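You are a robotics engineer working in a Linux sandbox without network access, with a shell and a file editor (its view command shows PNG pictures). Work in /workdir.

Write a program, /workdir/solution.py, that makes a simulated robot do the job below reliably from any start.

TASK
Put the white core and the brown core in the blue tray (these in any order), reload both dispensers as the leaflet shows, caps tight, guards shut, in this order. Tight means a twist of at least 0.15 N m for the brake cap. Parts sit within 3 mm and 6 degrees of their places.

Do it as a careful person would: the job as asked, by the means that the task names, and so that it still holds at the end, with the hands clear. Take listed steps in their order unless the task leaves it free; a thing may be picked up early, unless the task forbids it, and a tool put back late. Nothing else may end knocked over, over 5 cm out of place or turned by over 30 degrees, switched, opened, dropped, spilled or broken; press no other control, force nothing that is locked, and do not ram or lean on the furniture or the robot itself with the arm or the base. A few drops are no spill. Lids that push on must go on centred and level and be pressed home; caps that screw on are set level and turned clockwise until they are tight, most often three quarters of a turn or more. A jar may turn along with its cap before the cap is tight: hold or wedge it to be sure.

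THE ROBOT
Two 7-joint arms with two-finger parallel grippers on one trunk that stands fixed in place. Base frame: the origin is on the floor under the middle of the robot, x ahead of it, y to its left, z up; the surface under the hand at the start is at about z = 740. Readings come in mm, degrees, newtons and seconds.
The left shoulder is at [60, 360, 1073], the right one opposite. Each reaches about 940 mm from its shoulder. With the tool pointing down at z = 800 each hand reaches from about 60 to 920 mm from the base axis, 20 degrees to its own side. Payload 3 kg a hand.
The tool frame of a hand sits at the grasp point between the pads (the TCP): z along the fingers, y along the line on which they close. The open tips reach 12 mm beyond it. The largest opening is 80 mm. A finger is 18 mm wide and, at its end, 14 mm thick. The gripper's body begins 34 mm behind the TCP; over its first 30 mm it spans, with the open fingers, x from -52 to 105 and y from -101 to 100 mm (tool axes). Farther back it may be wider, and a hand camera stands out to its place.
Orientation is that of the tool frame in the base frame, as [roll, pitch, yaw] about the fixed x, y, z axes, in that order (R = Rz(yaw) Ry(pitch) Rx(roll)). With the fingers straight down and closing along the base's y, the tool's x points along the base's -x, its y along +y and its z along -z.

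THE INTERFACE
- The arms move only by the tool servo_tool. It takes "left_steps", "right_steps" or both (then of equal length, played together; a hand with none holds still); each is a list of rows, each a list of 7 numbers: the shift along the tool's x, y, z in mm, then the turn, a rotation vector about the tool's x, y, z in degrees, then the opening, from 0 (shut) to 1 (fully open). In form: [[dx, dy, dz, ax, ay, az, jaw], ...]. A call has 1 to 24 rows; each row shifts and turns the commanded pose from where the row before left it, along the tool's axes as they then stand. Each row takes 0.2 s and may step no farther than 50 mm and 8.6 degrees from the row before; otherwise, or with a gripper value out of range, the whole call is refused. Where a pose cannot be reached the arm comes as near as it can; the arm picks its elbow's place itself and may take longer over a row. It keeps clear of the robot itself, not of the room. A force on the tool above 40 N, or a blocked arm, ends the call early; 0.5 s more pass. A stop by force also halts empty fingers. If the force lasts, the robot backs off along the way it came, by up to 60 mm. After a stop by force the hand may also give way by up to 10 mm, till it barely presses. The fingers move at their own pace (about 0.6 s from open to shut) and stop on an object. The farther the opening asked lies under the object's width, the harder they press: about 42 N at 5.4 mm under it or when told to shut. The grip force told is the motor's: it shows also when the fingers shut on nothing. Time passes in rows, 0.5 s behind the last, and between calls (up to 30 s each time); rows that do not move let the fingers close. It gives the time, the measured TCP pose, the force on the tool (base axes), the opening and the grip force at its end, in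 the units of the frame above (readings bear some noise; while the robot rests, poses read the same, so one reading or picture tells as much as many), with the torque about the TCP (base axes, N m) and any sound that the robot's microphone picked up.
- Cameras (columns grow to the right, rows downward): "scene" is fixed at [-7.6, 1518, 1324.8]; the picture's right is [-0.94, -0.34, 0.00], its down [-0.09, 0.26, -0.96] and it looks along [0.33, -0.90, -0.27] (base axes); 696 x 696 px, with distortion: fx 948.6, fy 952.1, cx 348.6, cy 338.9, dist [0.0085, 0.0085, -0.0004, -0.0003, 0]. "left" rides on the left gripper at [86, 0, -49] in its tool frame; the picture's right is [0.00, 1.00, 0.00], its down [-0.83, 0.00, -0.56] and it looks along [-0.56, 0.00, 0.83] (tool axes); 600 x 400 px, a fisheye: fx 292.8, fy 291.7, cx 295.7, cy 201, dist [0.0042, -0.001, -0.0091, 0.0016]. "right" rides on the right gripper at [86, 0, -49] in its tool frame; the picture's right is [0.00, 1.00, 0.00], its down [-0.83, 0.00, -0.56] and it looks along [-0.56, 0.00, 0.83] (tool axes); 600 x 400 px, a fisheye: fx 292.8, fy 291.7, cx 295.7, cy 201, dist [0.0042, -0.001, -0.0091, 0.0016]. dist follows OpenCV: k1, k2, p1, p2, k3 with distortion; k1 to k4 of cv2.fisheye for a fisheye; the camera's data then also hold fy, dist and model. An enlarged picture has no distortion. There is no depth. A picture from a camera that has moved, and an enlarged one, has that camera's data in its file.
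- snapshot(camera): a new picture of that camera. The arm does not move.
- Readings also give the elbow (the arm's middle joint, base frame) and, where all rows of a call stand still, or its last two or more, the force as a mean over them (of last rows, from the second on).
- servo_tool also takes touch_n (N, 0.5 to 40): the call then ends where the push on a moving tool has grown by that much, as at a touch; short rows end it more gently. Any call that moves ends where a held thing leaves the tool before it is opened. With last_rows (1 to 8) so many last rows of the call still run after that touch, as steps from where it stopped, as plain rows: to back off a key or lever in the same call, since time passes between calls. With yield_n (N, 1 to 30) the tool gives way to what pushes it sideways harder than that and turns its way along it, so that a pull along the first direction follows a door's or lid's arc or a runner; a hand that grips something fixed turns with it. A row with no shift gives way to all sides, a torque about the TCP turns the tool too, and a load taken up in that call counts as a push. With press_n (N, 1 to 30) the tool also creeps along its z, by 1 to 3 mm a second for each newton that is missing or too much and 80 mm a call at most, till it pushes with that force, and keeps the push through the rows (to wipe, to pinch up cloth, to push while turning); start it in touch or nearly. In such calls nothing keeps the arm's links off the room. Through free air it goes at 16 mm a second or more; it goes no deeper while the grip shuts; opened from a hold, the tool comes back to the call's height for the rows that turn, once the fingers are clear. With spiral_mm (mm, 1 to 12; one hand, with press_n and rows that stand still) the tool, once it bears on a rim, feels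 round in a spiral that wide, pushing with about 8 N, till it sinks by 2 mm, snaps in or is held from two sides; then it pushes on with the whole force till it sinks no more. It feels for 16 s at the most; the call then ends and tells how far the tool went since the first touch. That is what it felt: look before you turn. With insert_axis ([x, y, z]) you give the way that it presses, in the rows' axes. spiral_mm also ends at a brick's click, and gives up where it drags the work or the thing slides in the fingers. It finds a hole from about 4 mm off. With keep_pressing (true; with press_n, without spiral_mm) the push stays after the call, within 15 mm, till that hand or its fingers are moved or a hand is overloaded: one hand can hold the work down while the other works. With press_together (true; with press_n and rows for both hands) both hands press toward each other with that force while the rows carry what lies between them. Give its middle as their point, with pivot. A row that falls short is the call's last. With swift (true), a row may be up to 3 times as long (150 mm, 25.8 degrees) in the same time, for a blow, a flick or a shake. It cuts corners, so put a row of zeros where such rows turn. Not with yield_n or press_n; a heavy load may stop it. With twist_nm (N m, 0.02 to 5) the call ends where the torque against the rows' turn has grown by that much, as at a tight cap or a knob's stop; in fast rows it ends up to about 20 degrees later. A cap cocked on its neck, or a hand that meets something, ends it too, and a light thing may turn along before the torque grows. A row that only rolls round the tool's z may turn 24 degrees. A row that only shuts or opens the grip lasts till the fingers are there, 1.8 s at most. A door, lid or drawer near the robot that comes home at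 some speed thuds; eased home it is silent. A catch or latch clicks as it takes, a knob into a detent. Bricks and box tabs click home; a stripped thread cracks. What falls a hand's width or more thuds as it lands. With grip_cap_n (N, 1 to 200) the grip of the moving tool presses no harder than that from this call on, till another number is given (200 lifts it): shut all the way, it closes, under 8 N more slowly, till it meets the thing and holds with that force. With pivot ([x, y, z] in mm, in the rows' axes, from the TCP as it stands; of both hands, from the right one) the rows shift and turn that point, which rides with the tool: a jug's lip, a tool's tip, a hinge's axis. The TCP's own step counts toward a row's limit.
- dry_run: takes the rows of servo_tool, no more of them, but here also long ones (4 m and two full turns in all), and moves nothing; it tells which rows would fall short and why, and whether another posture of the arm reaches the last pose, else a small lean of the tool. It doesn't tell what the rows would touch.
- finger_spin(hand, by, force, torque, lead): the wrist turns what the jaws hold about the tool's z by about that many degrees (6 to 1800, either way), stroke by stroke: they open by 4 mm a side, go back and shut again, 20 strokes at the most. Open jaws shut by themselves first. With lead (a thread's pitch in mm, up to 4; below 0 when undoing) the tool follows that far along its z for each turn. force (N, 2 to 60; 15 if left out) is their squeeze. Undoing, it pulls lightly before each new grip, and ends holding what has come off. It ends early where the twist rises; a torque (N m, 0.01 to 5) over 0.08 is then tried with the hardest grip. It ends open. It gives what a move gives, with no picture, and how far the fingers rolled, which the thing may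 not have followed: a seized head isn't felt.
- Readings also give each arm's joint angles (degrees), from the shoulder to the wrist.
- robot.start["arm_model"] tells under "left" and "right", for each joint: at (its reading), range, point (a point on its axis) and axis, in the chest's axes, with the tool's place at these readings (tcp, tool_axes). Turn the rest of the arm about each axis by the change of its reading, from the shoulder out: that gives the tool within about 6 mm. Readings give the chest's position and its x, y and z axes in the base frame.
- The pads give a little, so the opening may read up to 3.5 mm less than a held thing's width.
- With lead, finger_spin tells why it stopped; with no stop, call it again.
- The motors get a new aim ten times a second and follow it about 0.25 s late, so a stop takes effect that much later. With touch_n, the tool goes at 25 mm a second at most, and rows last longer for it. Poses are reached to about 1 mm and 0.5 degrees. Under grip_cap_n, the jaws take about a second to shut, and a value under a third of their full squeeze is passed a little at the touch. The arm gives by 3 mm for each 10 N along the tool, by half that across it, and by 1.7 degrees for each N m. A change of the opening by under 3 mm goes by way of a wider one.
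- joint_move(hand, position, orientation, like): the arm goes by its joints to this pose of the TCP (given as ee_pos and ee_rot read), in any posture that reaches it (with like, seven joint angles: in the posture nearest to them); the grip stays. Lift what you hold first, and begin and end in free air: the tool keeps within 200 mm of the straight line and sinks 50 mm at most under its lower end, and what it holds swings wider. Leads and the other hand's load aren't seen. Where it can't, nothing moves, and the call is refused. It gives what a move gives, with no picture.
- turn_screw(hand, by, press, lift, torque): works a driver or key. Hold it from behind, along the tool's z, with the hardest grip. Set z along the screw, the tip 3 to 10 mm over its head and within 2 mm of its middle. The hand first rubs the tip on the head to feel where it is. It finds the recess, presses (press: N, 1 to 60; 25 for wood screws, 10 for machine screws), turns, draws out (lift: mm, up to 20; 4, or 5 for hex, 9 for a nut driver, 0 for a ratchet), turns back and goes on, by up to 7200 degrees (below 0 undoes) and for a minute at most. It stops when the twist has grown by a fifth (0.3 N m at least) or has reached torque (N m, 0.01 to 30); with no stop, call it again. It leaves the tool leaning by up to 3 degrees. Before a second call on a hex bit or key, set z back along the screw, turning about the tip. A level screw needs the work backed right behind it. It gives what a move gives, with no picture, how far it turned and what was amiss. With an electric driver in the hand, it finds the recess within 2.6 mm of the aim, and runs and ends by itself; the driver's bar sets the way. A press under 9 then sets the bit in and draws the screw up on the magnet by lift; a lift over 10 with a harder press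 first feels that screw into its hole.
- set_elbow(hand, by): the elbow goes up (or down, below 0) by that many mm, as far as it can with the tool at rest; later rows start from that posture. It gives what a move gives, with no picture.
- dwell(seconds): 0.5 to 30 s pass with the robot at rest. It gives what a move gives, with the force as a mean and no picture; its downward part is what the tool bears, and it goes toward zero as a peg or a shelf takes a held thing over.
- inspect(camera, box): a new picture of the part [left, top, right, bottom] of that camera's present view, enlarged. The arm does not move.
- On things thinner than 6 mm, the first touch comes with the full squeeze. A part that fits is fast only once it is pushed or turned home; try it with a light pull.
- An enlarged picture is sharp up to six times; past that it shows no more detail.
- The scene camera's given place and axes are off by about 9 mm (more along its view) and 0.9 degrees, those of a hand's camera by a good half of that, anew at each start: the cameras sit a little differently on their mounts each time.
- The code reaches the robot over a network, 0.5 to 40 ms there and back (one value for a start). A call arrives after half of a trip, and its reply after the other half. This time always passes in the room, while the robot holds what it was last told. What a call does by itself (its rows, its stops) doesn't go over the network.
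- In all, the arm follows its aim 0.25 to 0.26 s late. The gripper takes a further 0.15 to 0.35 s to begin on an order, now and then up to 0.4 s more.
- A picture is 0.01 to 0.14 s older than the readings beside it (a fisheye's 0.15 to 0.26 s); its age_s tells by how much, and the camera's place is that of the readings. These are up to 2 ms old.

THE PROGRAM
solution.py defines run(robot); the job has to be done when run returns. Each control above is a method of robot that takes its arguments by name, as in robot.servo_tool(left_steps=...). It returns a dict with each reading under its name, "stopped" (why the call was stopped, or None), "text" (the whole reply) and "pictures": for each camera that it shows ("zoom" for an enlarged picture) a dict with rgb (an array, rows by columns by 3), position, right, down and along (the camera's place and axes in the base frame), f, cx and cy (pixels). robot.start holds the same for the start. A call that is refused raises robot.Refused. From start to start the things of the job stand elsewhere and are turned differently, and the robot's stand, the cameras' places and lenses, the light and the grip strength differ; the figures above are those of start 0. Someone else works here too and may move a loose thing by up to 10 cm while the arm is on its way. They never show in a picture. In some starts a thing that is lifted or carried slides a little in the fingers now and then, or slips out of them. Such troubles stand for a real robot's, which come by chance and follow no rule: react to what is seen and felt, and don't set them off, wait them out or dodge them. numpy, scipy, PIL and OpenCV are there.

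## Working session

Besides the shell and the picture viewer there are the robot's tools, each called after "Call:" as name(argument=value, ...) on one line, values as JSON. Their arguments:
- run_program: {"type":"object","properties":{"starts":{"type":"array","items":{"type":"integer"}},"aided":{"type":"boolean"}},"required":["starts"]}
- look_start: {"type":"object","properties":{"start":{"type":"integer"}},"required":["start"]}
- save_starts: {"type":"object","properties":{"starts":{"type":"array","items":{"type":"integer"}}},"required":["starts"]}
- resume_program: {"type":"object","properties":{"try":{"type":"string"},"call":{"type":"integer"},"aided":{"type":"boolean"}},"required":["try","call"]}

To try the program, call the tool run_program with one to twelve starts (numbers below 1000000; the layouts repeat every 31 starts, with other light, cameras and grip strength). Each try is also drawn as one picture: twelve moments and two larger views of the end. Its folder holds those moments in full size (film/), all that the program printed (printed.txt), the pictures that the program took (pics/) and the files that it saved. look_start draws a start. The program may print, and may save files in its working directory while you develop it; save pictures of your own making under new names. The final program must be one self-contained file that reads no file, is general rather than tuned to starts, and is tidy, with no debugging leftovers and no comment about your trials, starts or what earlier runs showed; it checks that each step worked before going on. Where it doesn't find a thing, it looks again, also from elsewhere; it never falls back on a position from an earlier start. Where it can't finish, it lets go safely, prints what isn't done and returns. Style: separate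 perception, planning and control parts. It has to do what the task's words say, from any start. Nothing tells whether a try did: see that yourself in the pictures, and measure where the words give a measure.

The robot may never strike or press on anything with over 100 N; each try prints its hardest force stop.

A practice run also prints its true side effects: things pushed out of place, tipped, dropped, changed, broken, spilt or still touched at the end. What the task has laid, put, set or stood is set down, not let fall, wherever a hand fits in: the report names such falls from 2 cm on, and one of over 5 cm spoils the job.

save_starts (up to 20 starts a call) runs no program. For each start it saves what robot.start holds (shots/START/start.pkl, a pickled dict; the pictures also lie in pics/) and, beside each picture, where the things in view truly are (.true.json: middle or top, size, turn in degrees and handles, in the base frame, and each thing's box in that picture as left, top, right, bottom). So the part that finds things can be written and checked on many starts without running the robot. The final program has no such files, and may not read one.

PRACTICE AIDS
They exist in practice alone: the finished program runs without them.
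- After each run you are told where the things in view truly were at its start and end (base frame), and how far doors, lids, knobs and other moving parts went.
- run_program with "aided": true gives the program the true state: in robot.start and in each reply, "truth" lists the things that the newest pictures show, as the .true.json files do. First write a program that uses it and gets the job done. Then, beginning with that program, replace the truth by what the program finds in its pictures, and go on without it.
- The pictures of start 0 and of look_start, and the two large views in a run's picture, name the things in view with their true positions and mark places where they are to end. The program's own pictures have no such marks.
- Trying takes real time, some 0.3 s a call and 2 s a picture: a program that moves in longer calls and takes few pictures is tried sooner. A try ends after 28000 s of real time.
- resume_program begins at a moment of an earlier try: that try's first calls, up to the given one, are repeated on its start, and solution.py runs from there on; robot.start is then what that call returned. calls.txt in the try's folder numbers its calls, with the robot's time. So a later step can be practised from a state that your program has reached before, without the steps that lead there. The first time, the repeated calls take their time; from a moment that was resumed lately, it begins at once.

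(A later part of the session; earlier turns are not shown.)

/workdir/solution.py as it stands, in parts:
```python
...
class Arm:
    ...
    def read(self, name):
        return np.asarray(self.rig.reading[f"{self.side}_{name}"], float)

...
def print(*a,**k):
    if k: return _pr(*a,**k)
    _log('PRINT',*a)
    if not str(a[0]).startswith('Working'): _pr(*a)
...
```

Call:
resume_program(try="041_start91", call=280, aided=true)

```text
start 91: the program ran to its end; ended at 1753 s after 624 calls; force stops 0; side effects: none; picture: runs/043_start91/film.png
truly, at the start (base frame, mm): white core middle [521.0, 450.0, 770.0], turned 33.0 degrees; scrap tray top [735.0, -329.0, 744.0], turned -87.0 degrees; brown core middle [493.0, -329.0, 770.0], turned -148.0 degrees; orange hand dispenser middle [531.0, 406.0, 770.0], turned -167.0 degrees; pressure roller middle [746.0, 21.0, 770.0], turned 148.0 degrees; yellow refill roll middle [499.0, -10.0, 757.0], turned -111.0 degrees; teal hand dispenser middle [532.0, -305.0, 770.0], turned -58.0 degrees; pressure roller middle [678.0, -27.0, 770.0], turned 52.0 degrees; red refill roll middle [495.0, 218.0, 757.0], turned -172.0 degrees; brake cap middle [733.0, 480.0, 751.0], turned 0.0 degrees; brake cap middle [726.0, 343.0, 751.0], turned 122.0 degrees; orange hand dispenser guard middle [462.0, 338.0, 770.0], turned to 70.0 degrees (shut 14.0, open 70.0); teal hand dispenser guard middle [619.0, -347.0, 770.0], turned to 70.0 degrees (shut 14.0, open 70.0); leaflet middle [893.0, 24.0, 873.0], turned -88.0 degrees; blue tray middle [735.0, -329.0, 755.0], turned -87.0 degrees; light switch rocker middle [983.0, 400.0, 1193.0], turned to 7.0 degrees (shut -7.0, open 7.0)
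truly, at the end (base frame, mm): white core middle [733.0, -281.0, 762.0], turned -98.0 degrees; scrap tray top [735.0, -329.0, 744.0], turned -87.0 degrees; brown core middle [739.0, -375.0, 762.0], turned -163.0 degrees; orange hand dispenser middle [688.0, 155.0, 782.0], turned -91.0 degrees; pressure roller middle [729.0, 158.0, 781.0], turned 96.0 degrees; yellow refill roll middle [642.0, 156.0, 781.0], turned -119.0 degrees; teal hand dispenser middle [687.0, -35.0, 782.0], turned -91.0 degrees; pressure roller middle [729.0, -31.0, 781.0], turned 145.0 degrees; red refill roll middle [643.0, -35.0, 781.0], turned -172.0 degrees; brake cap middle [643.0, 156.0, 810.0], turned -9.0 degrees; brake cap middle [642.0, -35.0, 810.0], turned 111.0 degrees; end stop middle [635.0, -660.0, 773.0], turned -90.0 degrees; steel roller middle [510.0, -800.0, 763.0], turned 0.0 degrees
truly, parts that move: orange hand dispenser guard turns from 14 (shut) to 70 (open) degrees: 70 at the start, 5.7 to 81.2 on the way, 5.7 at the end; teal hand dispenser guard turns from 14 (shut) to 70 (open) degrees: 70 at the start, 5.9 to 70.1 on the way, 5.9 at the end; light switch rocker turns from -7 (shut) to 7 (open) degrees: 7 at the start, 7 to 7 on the way, 7 at the end; door lever turns from 0 (shut) to 40 (open) degrees: -0 at the start, -0 to -0 on the way, -0 at the end
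All done.
time 1753 calls 624 pictures 81
```

```bash
cd /workdir && cat build.sh && cat src/a_geometry.py src/c_view.py
```

```text
#!/bin/sh
cd /workdir; if [ "$1" = clean ]; then cat src/*.py > solution.py; else cat src/*.py dbg.py > solution.py; fi; python -m py_compile solution.py && python -m pyflakes solution.py 2>/dev/null; true
"""Reload two hand tape dispensers as the leaflet shows.

Parts of this file: geometry and part models, perception, planning, control, the job.
Lengths are in mm and angles in degrees; a pose is a 4 x 4 matrix in the base frame.
"""
from collections import Counter
from contextlib import suppress
from functools import lru_cache, partial
from itertools import combinations, product
from types import SimpleNamespace as Plan

import cv2
import numpy as np
from scipy.optimize import least_squares
from scipy.spatial.transform import Rotation

# ======================================================================== geometry

UP = np.array([0.0, 0.0, 1.0])


class Trouble(Exception):
    """A step did not work out; it may be tried again."""


class Dropped(Trouble):
    """The thing in the hand has left it."""


class Lost(Exception):
    """There is no use in trying again."""


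def rot(axis, degrees):
    return Rotation.from_euler(axis, degrees, degrees=True).as_matrix()


def rotvec(R):
    return Rotation.from_matrix(R).as_rotvec(degrees=True)


def from_rotvec(v):
    return Rotation.from_rotvec(v, degrees=True).as_matrix()


def pose(p=(0, 0, 0), R=None):
    T = np.eye(4)
    T[:3, 3] = p
    if R is not None:
        T[:3, :3] = R
    return T


def flat(x, y, z, yaw=0.0):
    """Pose of a thing that stands upright."""
    return pose((x, y, z), rot("z", yaw))


def shifted(T, shift):
    return pose(T[:3, 3] + shift, T[:3, :3])


def inv(T):
    return pose(-T[:3, :3].T @ T[:3, 3], T[:3, :3].T)


def apply(T, points):
    return np.asarray(points, float) @ T[:3, :3].T + T[:3, 3]


def unit(v):
    v = np.asarray(v, float)
    return v / np.maximum(np.linalg.norm(v, axis=-1, keepdims=True), 1e-9)


def wrap(degrees):
    return (degrees + 180.0) % 360.0 - 180.0


def heading(degrees):
    a = np.radians(degrees)
    return np.stack([np.cos(a), np.sin(a), np.zeros_like(a)], axis=-1)


def bearing(v):
    return float(np.degrees(np.arctan2(v[1], v[0])))


def yaw_of(T):
    return bearing(T[:3, 0])


def angle_between(a, b):
    return float(np.degrees(np.arccos(np.clip(unit(a) @ unit(b), -1, 1))))


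def tilt_of(T):
    return angle_between(T[:3, 2], UP)


def gap_xy(a, b):
    return float(np.linalg.norm(np.asarray(a)[:2] - np.asarray(b)[:2]))


def distance(a, b):
    """Between the origins of two poses."""
    return float(np.linalg.norm(a[:3, 3] - b[:3, 3]))


def turn_between(a, b):
    """The smallest rotation that takes direction a to direction b."""
    return from_rotvec(unit(np.cross(a, b)) * angle_between(a, b))


def pointing_down(yaw, lean=0.0):
    """Tool axes with the fingers down. At yaw 0 the camera is on the robot's side; lean raises it."""
    return rot("z", yaw) @ np.diag([-1.0, 1.0, -1.0]) @ rot("y", lean)


def tool_yaw(T):
    return bearing(T[:3, 1]) - 90.0


def tool_lean(T):
    return float(np.degrees(np.arcsin(T[2, 0])))


def raised(T, height):
    return shifted(T, UP * height)


def ring(radius, z, count=48, start=0.0, end=360.0, centre=(0, 0)):
    a = np.linspace(start, end, count, endpoint=(end - start) < 360)
    return heading(a) * radius + [centre[0], centre[1], z]


def prism(outline, z0, z1):
    outline = np.asarray(outline, float)[:, :2]
    return np.vstack([np.c_[outline, np.full(len(outline), z)] for z in (z0, z1)])


def rectangle(length, width, centre=(0, 0), yaw=0.0):
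    corners = np.array([[1, 1, 0], [-1, 1, 0], [-1, -1, 0], [1, -1, 0]]) * [length / 2, width / 2, 0]
    return apply(flat(centre[0], centre[1], 0, yaw), corners)[:, :2]


# ======================================================================== perception: pictures


class View:
    """A hand camera's picture, with the tool's pose, the camera's pose on the tool and the fingers' opening."""

    def __init__(self, picture, tool, mount, opening):
        self.rgb = np.asarray(picture["rgb"])
        self.f, self.cx, self.cy = picture["f"], picture["cx"], picture["cy"]
        self.fy = picture.get("fy", self.f)
        self.fisheye = np.asarray(picture["dist"], float) if picture.get("model") == "fisheye" else None
        self.tool, self.pose = tool, tool @ mount
        self.smooth = cv2.GaussianBlur(self.rgb.astype(np.float32), (0, 0), 0.7)
        self.free_range = self.range_to_hand(opening)

    @property
    def eye(self):
        return self.pose[:3, 3]

    def project(self, points, camera=None):
        """Pixel places of base-frame points."""
        q = apply(inv(self.pose if camera is None else camera), points)
        if self.fisheye is None:
            scale = 1.0 / np.maximum(q[..., 2], 1.0)
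        else:
            r = np.maximum(np.hypot(q[..., 0], q[..., 1]), 1e-9)
            t = np.arctan2(r, q[..., 2])
            scale = t * (1 + sum(k * t ** (2 * i + 2) for i, k in enumerate(self.fisheye))) / r
        return np.stack([self.cx + self.f * q[..., 0] * scale, self.cy + self.fy * q[..., 1] * scale], -1)

    def rays(self, pixels):
        xy = (np.asarray(pixels, float) - [self.cx, self.cy]) / [self.f, self.fy]
        if self.fisheye is None:
            d = np.concatenate([xy, np.ones_like(xy[..., :1])], -1)
        else:
            r = np.maximum(np.linalg.norm(xy, axis=-1, keepdims=True), 1e-9)
            t = r
            for _ in range(5):
                t = r / (1 + sum(k * t ** (2 * i + 2) for i, k in enumerate(self.fisheye)))
            d = np.concatenate([xy / r * np.sin(t), np.cos(t)], -1)
        return unit(d) @ self.pose[:3, :3].T

    def range_to_hand(self, opening):
        """For every fourth pixel, how far the camera sees before it meets its own hand."""
        h, w = self.rgb.shape[:2]
        pixels = np.dstack(np.meshgrid(np.arange(1.5, w + 2, 4), np.arange(1.5, h + 2, 4)))
        rays = self.rays(pixels)
        direction, origin = rays @ self.tool[:3, :3] + 1e-9, apply(inv(self.tool), self.eye)
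        free = np.full(pixels.shape[:2], np.inf)
        for block in hand_boxes(opening)[:7]:
            meets = (np.array(block) + [-2.0, 2.0] - origin[:, None]) / direction[..., None]
            enters, leaves = meets.min(-1).max(-1), meets.max(-1).min(-1)
            free = np.where((enters < leaves) & (enters > 0), np.minimum(free, enters), free)
        if self.fisheye is not None:
            free[np.hypot(pixels[..., 0] - self.cx, pixels[..., 1] - self.cy) > 1.03 * w / 2] = 0
        return free

    def shows(self, points, margin=2):
        """Which points lie in the picture and are not behind the hand."""
        h, w = self.rgb.shape[:2]
        offset = np.asarray(points, float) - self.eye
        u, v = np.moveaxis(self.project(points), -1, 0)
        inside = (u >= margin) & (u < w - 1 - margin) & (v >= margin) & (v < h - 1 - margin)
        free = self.free_range[np.clip(v, 0, h - 1).astype(int) // 4, np.clip(u, 0, w - 1).astype(int) // 4]
        return inside & (offset @ self.pose[:3, 2] > 1) & (np.linalg.norm(offset, axis=-1) < free)

    def overlooks(self, points):
        """Which points the picture shows from near enough and steeply enough to tell what stands there."""
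        sight = self.eye - points
        return self.shows(points) & (unit(sight)[..., 2] > 0.55) & (np.linalg.norm(sight, axis=-1) < 560)

    def pixel_size(self, point):
        """How many mm a pixel spans there."""
        return float(np.linalg.norm(point - self.eye) / self.f)

    def mask(self, solids):
        """For each pixel, the top height of the highest of these base-frame solids that covers it, or 0."""
        covered = np.zeros(self.rgb.shape[:2], np.float32)
        for solid in sorted(solids, key=top_of):
            if ((solid - self.eye) @ self.pose[:3, 2]).min() > 5:
                corners = np.clip(self.project(solid), -4000, 4000) * 8
                cv2.fillConvexPoly(covered, cv2.convexHull(corners.astype(np.int32)), top_of(solid), shift=3)
        return covered

    def sample(self, pixels, image=None):
        grid = np.asarray(pixels, np.float32)
        return cv2.remap(self.smooth if image is None else image, grid[..., 0], grid[..., 1],
                         cv2.INTER_LINEAR, borderMode=cv2.BORDER_REPLICATE)


class Grid:
    """Square cells over a part of the table: rows run along x, columns along y."""

    def __init__(self, low, high, step):
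        self.low, self.step = np.asarray(low, float)[:2], step
        self.shape = tuple(np.ceil((np.asarray(high)[:2] - self.low) / step).astype(int) + 1)

    def points(self, z):
        rows, columns = np.indices(self.shape)
        return self.place(rows, columns, np.full(self.shape, float(z)))

    def place(self, row, column, z):
        return np.stack([self.low[0] + row * self.step, self.low[1] + column * self.step, z], -1)

    def cells(self, points):
        """Row and column indices of base-frame points."""
        index = np.rint((np.asarray(points)[..., :2] - self.low) / self.step).astype(int)
        return tuple(np.moveaxis(np.clip(index, 0, np.array(self.shape) - 1), -1, 0))

    def fill(self, image, solid, value):
        """Paint the cells under a convex solid."""
        corners = (solid[:, :2] - self.low)[:, ::-1] / self.step * 8
        cv2.fillConvexPoly(image, cv2.convexHull(np.rint(corners).astype(np.int32)), value, shift=3)

    def heights(self, solids):
        """For each cell, the top of the highest solid over it, or 0."""
        heights = np.zeros(self.shape, np.float32)
        for solid in sorted(solids, key=top_of):
            self.fill(heights, solid, top_of(solid))
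        return heights
```

```bash
cd /workdir && cat src/d_edges.py src/e_looks.py; awk 'length>120 {print FILENAME": "FNR}' src/*.py
```

```text
# ======================================================================== perception: fitting edges
# A model is a function (pose, view) -> list of Edges. Edge points are in the thing's own frame and
# run counterclockwise round the side that `cue` rates higher; with no cue any change of colour counts.
# Where `inside` is given, it has to accept the colour on that side.


class Edges:
    def __init__(self, points, ahead, cue=None, inside=None):
        self.points, self.ahead, self.cue, self.inside = points, ahead, cue, inside

    def only(self, keep):
        return Edges(self.points[keep], self.ahead[keep], self.cue, self.inside)


def arc(radius, z, cue=None, start=0.0, end=360.0, centre=(0, 0), hole=False):
    count = int(max(16, radius * 2.5) * (end - start) / 360) + 2
    turn = -0.5 if hole else 0.5
    return Edges(ring(radius, z, count, start, end, centre),
                 ring(radius, z, count, start + turn, end + turn, centre), cue)


def loop(corners, cue=None, spacing=2.0):
    """Points at even steps along a closed line."""
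    corners = np.vstack([corners, corners[:1]])
    travelled = np.r_[0, np.cumsum(np.linalg.norm(np.diff(corners, axis=0), axis=1))]
    stations = np.arange(spacing / 2, travelled[-1], spacing)
    side = np.searchsorted(travelled, stations) - 1
    along = unit(corners[side + 1] - corners[side])
    points = corners[side] + along * (stations - travelled[side])[:, None]
    return Edges(points, points + 0.2 * along, cue)


def skin_points(solids):
    """Points along the lower and upper rims of upright solids."""
    return np.vstack([loop(rim, spacing=4.0).points for solid in solids for rim in np.split(solid, 2)])


def across(view, T, edges):
    """Pixel places of edge points, and the unit steps along the edge and out of it."""
    at = view.project(apply(T, edges.points))
    along = unit(view.project(apply(T, edges.ahead)) - at)
    return at, along, np.stack([-along[:, 1], along[:, 0]], -1)


def silhouette(solids, T, view, cue=None, inside=None, spacing=2.0):
    """The outline of a group of solids."""
    rims = []
    for solid in solids:
        pixels = view.project(apply(T, solid)).astype(np.float32)
        rims.append(loop(solid[cv2.convexHull(pixels, clockwise=True, returnPoints=False)[:, 0]], spacing=spacing))
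    edges = Edges(np.vstack([r.points for r in rims]), np.vstack([r.ahead for r in rims]), cue, inside)
    at, _, outward = across(view, T, edges)
    covered = view.mask([apply(T, s) for s in solids])
    return edges.only(view.sample((at + 2.5 * outward)[None], covered)[0] == 0)


def find_edges(view, T, edges, reach, least=6.0):
    """Search across the drawn edges, `reach` pixels each way: (points, pixels, normals, number tried)."""
    edges = edges.only(view.shows(apply(T, edges.points), 4))
    points = edges.points
    a, along, normal = across(view, T, edges)
    if not len(a):
        return points, a, a, 0
    s = np.arange(-reach - 2, reach + 2.01, 0.5)
    line = a[:, None] + s[None, :, None] * normal[:, None]
    profile = sum(view.sample(line + k * along[:, None]) for k in (-1.5, 0, 1.5)) / 3
    if edges.cue is None:
        step = np.linalg.norm(profile[:, :-4] - profile[:, 4:], axis=-1) / np.sqrt(3)
    else:
        value = edges.cue(profile)
        step = value[:, :-4] - value[:, 4:]
    if edges.inside is not None:
        step = step * edges.inside(view.sample(line - 2.5 * normal[:, None]))[:, 2:-2]
    s = s[2:-2]
    left, mid, right = step[:, :-2], step[:, 1:-1], step[:, 2:]
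    peaks = np.where((mid >= left) & (mid > right) & (mid > least), np.sqrt(np.maximum(mid, 0)), 0)
    best = np.argmax(peaks * np.exp(-(s[1:-1] / (1.5 * reach)) ** 2), 1)
    i = np.arange(len(a))
    bend = np.minimum(left[i, best] - 2 * mid[i, best] + right[i, best], -1e-6)
    offset = s[1:-1][best] + 0.25 * (left[i, best] - right[i, best]) / bend
    found = peaks[i, best] > 0
    return points[found], (a + offset[:, None] * normal)[found], normal[found], len(a)


class Fit:
    """Result of a fit: parameters, the share of drawn edge points that met an edge, and how many did."""

    def __init__(self, x, share, count):
        self.x, self.share, self.count, self.pose = x, share, count, None


def tamed(misses, scale):
    """Misses, of which those far beyond `scale` count little in a sum of squares."""
    return np.sign(misses) * scale * np.sqrt(np.log1p((misses / scale) ** 2))


def fit_edges(views, model, place, slack, reaches, camera=None):
    """Fit parameters x, which start at zero and are held loosely to it within `slack`.

    place(x) is the thing's pose; camera(x, view), if given, is the pose of a view's camera.
    """
    slack = np.asarray(slack, float)
    x = np.zeros(len(slack))
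    for reach in reaches:
        matches, tried = [], 0
        for view in views:
            if camera is not None:
                view.pose = camera(x, view)
            found = [find_edges(view, place(x), edges, reach) for edges in model(place(x), view)]
            tried += sum(f[3] for f in found)
            matches.append([view] + [np.vstack([f[k] for f in found]) for k in range(3)])

        def misses(y):
            T = place(y)
            return np.concatenate([((v.project(apply(T, p), camera and camera(y, v)) - u) * n).sum(1)
                                   for v, p, u, n in matches])

        if sum(len(m[1]) for m in matches) < 12:
            return Fit(x, 0.0, 0)
        x = least_squares(lambda y: np.r_[tamed(misses(y), max(0.6, reach / 5)), y / slack], x,
                          x_scale=slack, max_nfev=25).x
    count = int((np.abs(misses(x)) < 1.3).sum())
    return Fit(x, count / max(tried, 1), count)


def fit_pose(views, model, guess, slack, reaches=(14, 8, 4, 3), frame=None):
    """Refine a pose. slack: how far it may be off along and about the axes of `frame`; 0 fixes it."""
    slack = np.asarray(slack, float)
    free = slack > 0
    frame = pose(guess[:3, 3]) if frame is None else frame
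    local = inv(frame) @ guess

    def place(x):
        full = np.zeros(6)
        full[free] = x
        return frame @ pose(full[:3], from_rotvec(full[3:])) @ local

    fit = fit_edges(views, model, place, slack[free], reaches)
    fit.pose = place(fit.x)
    return fit


# ======================================================================== perception: how the parts look


def darkness(rgb):
    return -rgb.mean(-1)


def paleness(rgb):
    return rgb.min(-1)


def channels(red, green, blue):
    return lambda rgb: rgb @ np.array([red, green, blue], np.float32)


def blackness(rgb):
    """Rises as the light falls, the more so against green and strong colours; a sheen on black changes it little."""
    red, green, blue = np.moveaxis(rgb, -1, 0)
    light = green - 0.6 * np.minimum(green, 60)
    greenish, garish = np.maximum(green - (red + blue) / 2, -5), np.maximum(np.maximum(red, blue) - 1.3 * green, 0)
    return -(light + 3 * greenish + 1.5 * garish)


# What rises at a part's edge, from whatever may lie behind it to the part.
TINT = {"orange": channels(0.7, -0.7, 0), "teal": channels(-0.7, 0.35, 0.35), "purple": channels(0, -0.7, 0.7),
        "blue": channels(-0.7, 0, 0.7), "red": channels(0.7, -0.7, 0), "yellow": channels(0.35, 0.35, -0.7),
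        "grey": paleness, "black": blackness}

# Hue, its spread and the least saturation.
HUES = {"orange": (17, 10, 0.5), "teal": (176, 14, 0.3), "purple": (250, 18, 0.3), "blue": (218, 14, 0.25),
        "red": (5, 9, 0.3), "yellow": (48, 9, 0.45), "brown": (32, 12, 0.25)}


def ramp(value, zero_at, one_at):
    return np.clip((value - zero_at) / (one_at - zero_at), 0, 1)


def likeness(rgb, colour, sheen=False):
    """How well pixels show a colour, from 0 to 1; with sheen, black may mirror the colours around it."""
    hue, saturation, value = np.moveaxis(cv2.cvtColor(rgb.astype(np.float32), cv2.COLOR_RGB2HSV), -1, 0)
    green, warm = (channels(*mix)(rgb) / (rgb.mean(-1) + 20) for mix in ((-0.5, 1, -0.5), (1, 0, -1)))
    if colour == "black":
        neutral = ramp(green - 0.06 * sheen, 0.11, 0.03) * ramp(np.abs(warm) - 0.25 * sheen, 0.8, 0.6)
        return neutral * ramp(value, 125, 45)
    if colour in ("white", "grey"):
        return ramp(green, 0.13, 0.05) * ramp(saturation, 0.3, 0.2) * ramp(np.log(value + 1), np.log(25), np.log(200))
    middle, spread, least = HUES[colour]
    return np.exp(-(wrap(hue - middle) / spread) ** 2) * ramp(saturation, least, least + 0.15)


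def is_black(rgb):
    return ramp(likeness(rgb, "black", sheen=True), 0.1, 0.4)


def board_edges(T, view):
    dots = [arc(NEST_DOT_RADIUS, 0, TINT[colour], centre=np.add(NEST_DOT, (0, y))) for colour, y in NEST_Y.items()]
    return dots + [silhouette(BOARD_STOPS, T, view, darkness)]


def part_edges(thing, T, view):
    cue = TINT.get(thing.colour)
    if thing.kind == "core":
        rims = [arc(CORE_OUTER, CORE_HEIGHT), arc(CORE_INNER, CORE_HEIGHT, hole=True)]
        return rims + [silhouette([disc(CORE_OUTER, 0, CORE_HEIGHT)], T, view)] if thing.held else rims
    if thing.kind == "roll":
        return [silhouette([disc(ROLL_OUTER, 0, ROLL_HEIGHT)], T, view, cue), arc(ROLL_INNER, ROLL_HEIGHT, hole=True)]
    if thing.kind == "cap":
        return [silhouette(SOLIDS["cap"], T, view, cue), arc(KNOB_RADIUS, CAP_HEIGHT)]
    if thing.kind == "tray":
        return [silhouette([TRAY_OUTSIDE], T, view, cue, spacing=4.0)]
    if thing.kind == "roller" and thing.held:
        outline = silhouette(SOLIDS["roller"], T, view, lambda rgb: cue(rgb) + darkness(rgb), is_black, 1.0)
        # Seen from near by, the upper end is often lighter than the side and would be taken for the background.
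        return [outline.only(outline.points[:, 2] < ROLLER_HEIGHT - 3)]
    if thing.kind == "roller":
        return [silhouette(SOLIDS["roller"], T, view, cue, is_black, 1.0)]
    rims = [arc(radius, HUB_RIM, cue, a - 48, a + 48, hole=radius == HUB_INNER)
            for radius in (HUB_INNER, HUB_OUTER) for a in (0, 180)]
    return [silhouette(PLATE + HUB + [NOSE], T, view, cue)] + rims


def guard_edges(T, view):
    return [silhouette(GUARD, T, view, TINT["purple"])]


class Covers:
    """Base-frame solids that hide what lies behind and under their tops."""

    def __init__(self, solids):
        self.solids = [s for s in solids if np.ptp(s[:len(s) // 2], axis=0).max() > 7]  # pins hide next to nothing
        self.masks = {}

    def leave(self, view, points):
        """Which of these points the view shows."""
        if view not in self.masks:
            self.masks[view] = cv2.dilate(view.mask(self.solids), np.ones((5, 5), np.uint8))
        return view.shows(points) & (view.sample(view.project(points)[None], self.masks[view])[0] < points[:, 2] + 4)

    def trim(self, model, T, view):
        """What is left of an edge model."""
        return [edges.only(self.leave(view, apply(T, edges.points))) for edges in model(T, view) if len(edges.points)]


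def patch(xs, ys, z):
    return np.array([(x, y, z) for x in xs for y in ys], float)


def rings(radii, z, count=24):
    return np.vstack([ring(radius, z, count) for radius in radii])


class Pattern:
    """Points that show a part's colour from above, points beside it that do not, and the turns that differ."""

    def __init__(self, inside, outside, yaws=(0,), resting=np.eye(4)):
        self.inside, self.outside, self.yaws, self.resting = inside, outside, yaws, resting


ON_ITS_SIDE = pose((-ROLLER_HEIGHT / 2, 0, ROLLER_RADIUS), rot("y", 90))
PATTERNS = {
    "dispenser": [Pattern(np.vstack([rings((14, 28), 12, 12), patch(range(52, 81, 7), (-16, -5, 6), 4),
                                     patch((95, 102), (-2, 4), 4), patch((115, 119), (-16, -12), 50)]),
                          np.vstack([ring(58, 0, 16, 50, 310), patch(range(60, 121, 12), (-42, 32), 0)]),
                          range(0, 360, 6))],
    "core": [Pattern(ring(40.2, CORE_HEIGHT), rings((31, 50), CORE_HEIGHT))],
    "roll": [Pattern(rings((50, 56), ROLL_HEIGHT), rings((25, 70), ROLL_HEIGHT))],
    "cap": [Pattern(rings((24, 37), 3), ring(52, 3))],
    "tray": [Pattern(patch(range(-100, 101, 10), range(-50, 51, 10), 15),
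                     loop(prism(rectangle(245, 145), 15, 15)[:4], spacing=8).points, range(0, 180, 5))],
    "roller": [Pattern(np.vstack([ring(4, z, 6) for z in (8, 18, 28)]), ring(20, 18)),
               Pattern(patch(range(-14, 15, 4), (-5, 0, 5), 10),
                       loop(prism(rectangle(50, 30), 10, 10)[:4], spacing=4).points, range(0, 180, 15), ON_ITS_SIDE)],
}
```

```bash
cd /workdir && export OMP_NUM_THREADS=1 OPENBLAS_NUM_THREADS=1 && sed -i 's/^Parts of this file: geometry and part models, perception, planning, control, the job\./Parts of this file: geometry and part models, perception, planning, control, skills, the job./' src/a_geometry.py && ./build.sh clean && python - <<'E'
import ast,re
s=open('/workdir/solution.py').read(); t=ast.parse(s)
names=set()
for n in ast.walk(t):
    if isinstance(n,(ast.FunctionDef,ast.ClassDef)): names.add(n.name)
    if isinstance(n,ast.Name) and isinstance(n.ctx,ast.Store): names.add(n.id)
    if isinstance(n,ast.arg): names.add(n.arg)
    if isinstance(n,ast.Attribute) and isinstance(n.ctx,ast.Store): names.add(n.attr)
    if isinstance(n,ast.alias): names.add(n.asname or n.name)
print([n for n in sorted(names) if len(re.findall(r'\b'+re.escape(n)+r'\b',s))<2])
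import builtins
used={n.id for n in ast.walk(t) if isinstance(n,ast.Name) and isinstance(n.ctx,ast.Load)}
print('undefined',[u for u in used if u not in names and not hasattr(builtins,u)])
print(len(s.split('\n')), [w for w in ('truth','open(','pickle','start 0','debug') if w in s])
E
(timeout 250 python sim.py 3 17 2>&1 | tail -6); ls runs | sed 's/.*start//' | sort -n | tail -1
```

```text
['__str__']
undefined ['refusal']
2156 []
3 [743. -85.] [R wcor l25 c0] [R bcor l0 tip-5 c3] [R brol l0 via [-105 -49] c0] [R tdis l0 c0] [L odis l0 c0] [R brol l25 FALL4 c10] [R brol l0 via [-201 -57] c0] [L brol l10 c3] [R rrol l10 tip-5 c4] [L yrol l10 tip-5 c4] [L gcap l10 c1] tw-1 sp63 [L gcap l10 c0] tw+1 sp70 g-1 c4 g+1 c10 27
17 [743. -35.] [L wcor l0 via [-177 269] c0] [R wcor l10 c1] [R bcor l25 c3] [L brol l10 via [-185 245] c0] [R tdis l0 c0] [L brol l0 via [-97 61] c0] [L odis l0 c1] [L brol l30 c6] [L brol l10 c2] [R rrol l10 tip-10 c4] [L yrol l10 c4] [L gcap l20 c0] tw-1 sp43 [L gcap l0 c0] tw+1 sp86 g-1 c5 g+1 c7 30
91
```

```bash
cd /workdir && cat src/*.py | cmp - solution.py && echo "clean build in place" && ls runs | tail -4
```

```text
clean build in place
041_start87
041_start91
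042_start83
043_start91
```

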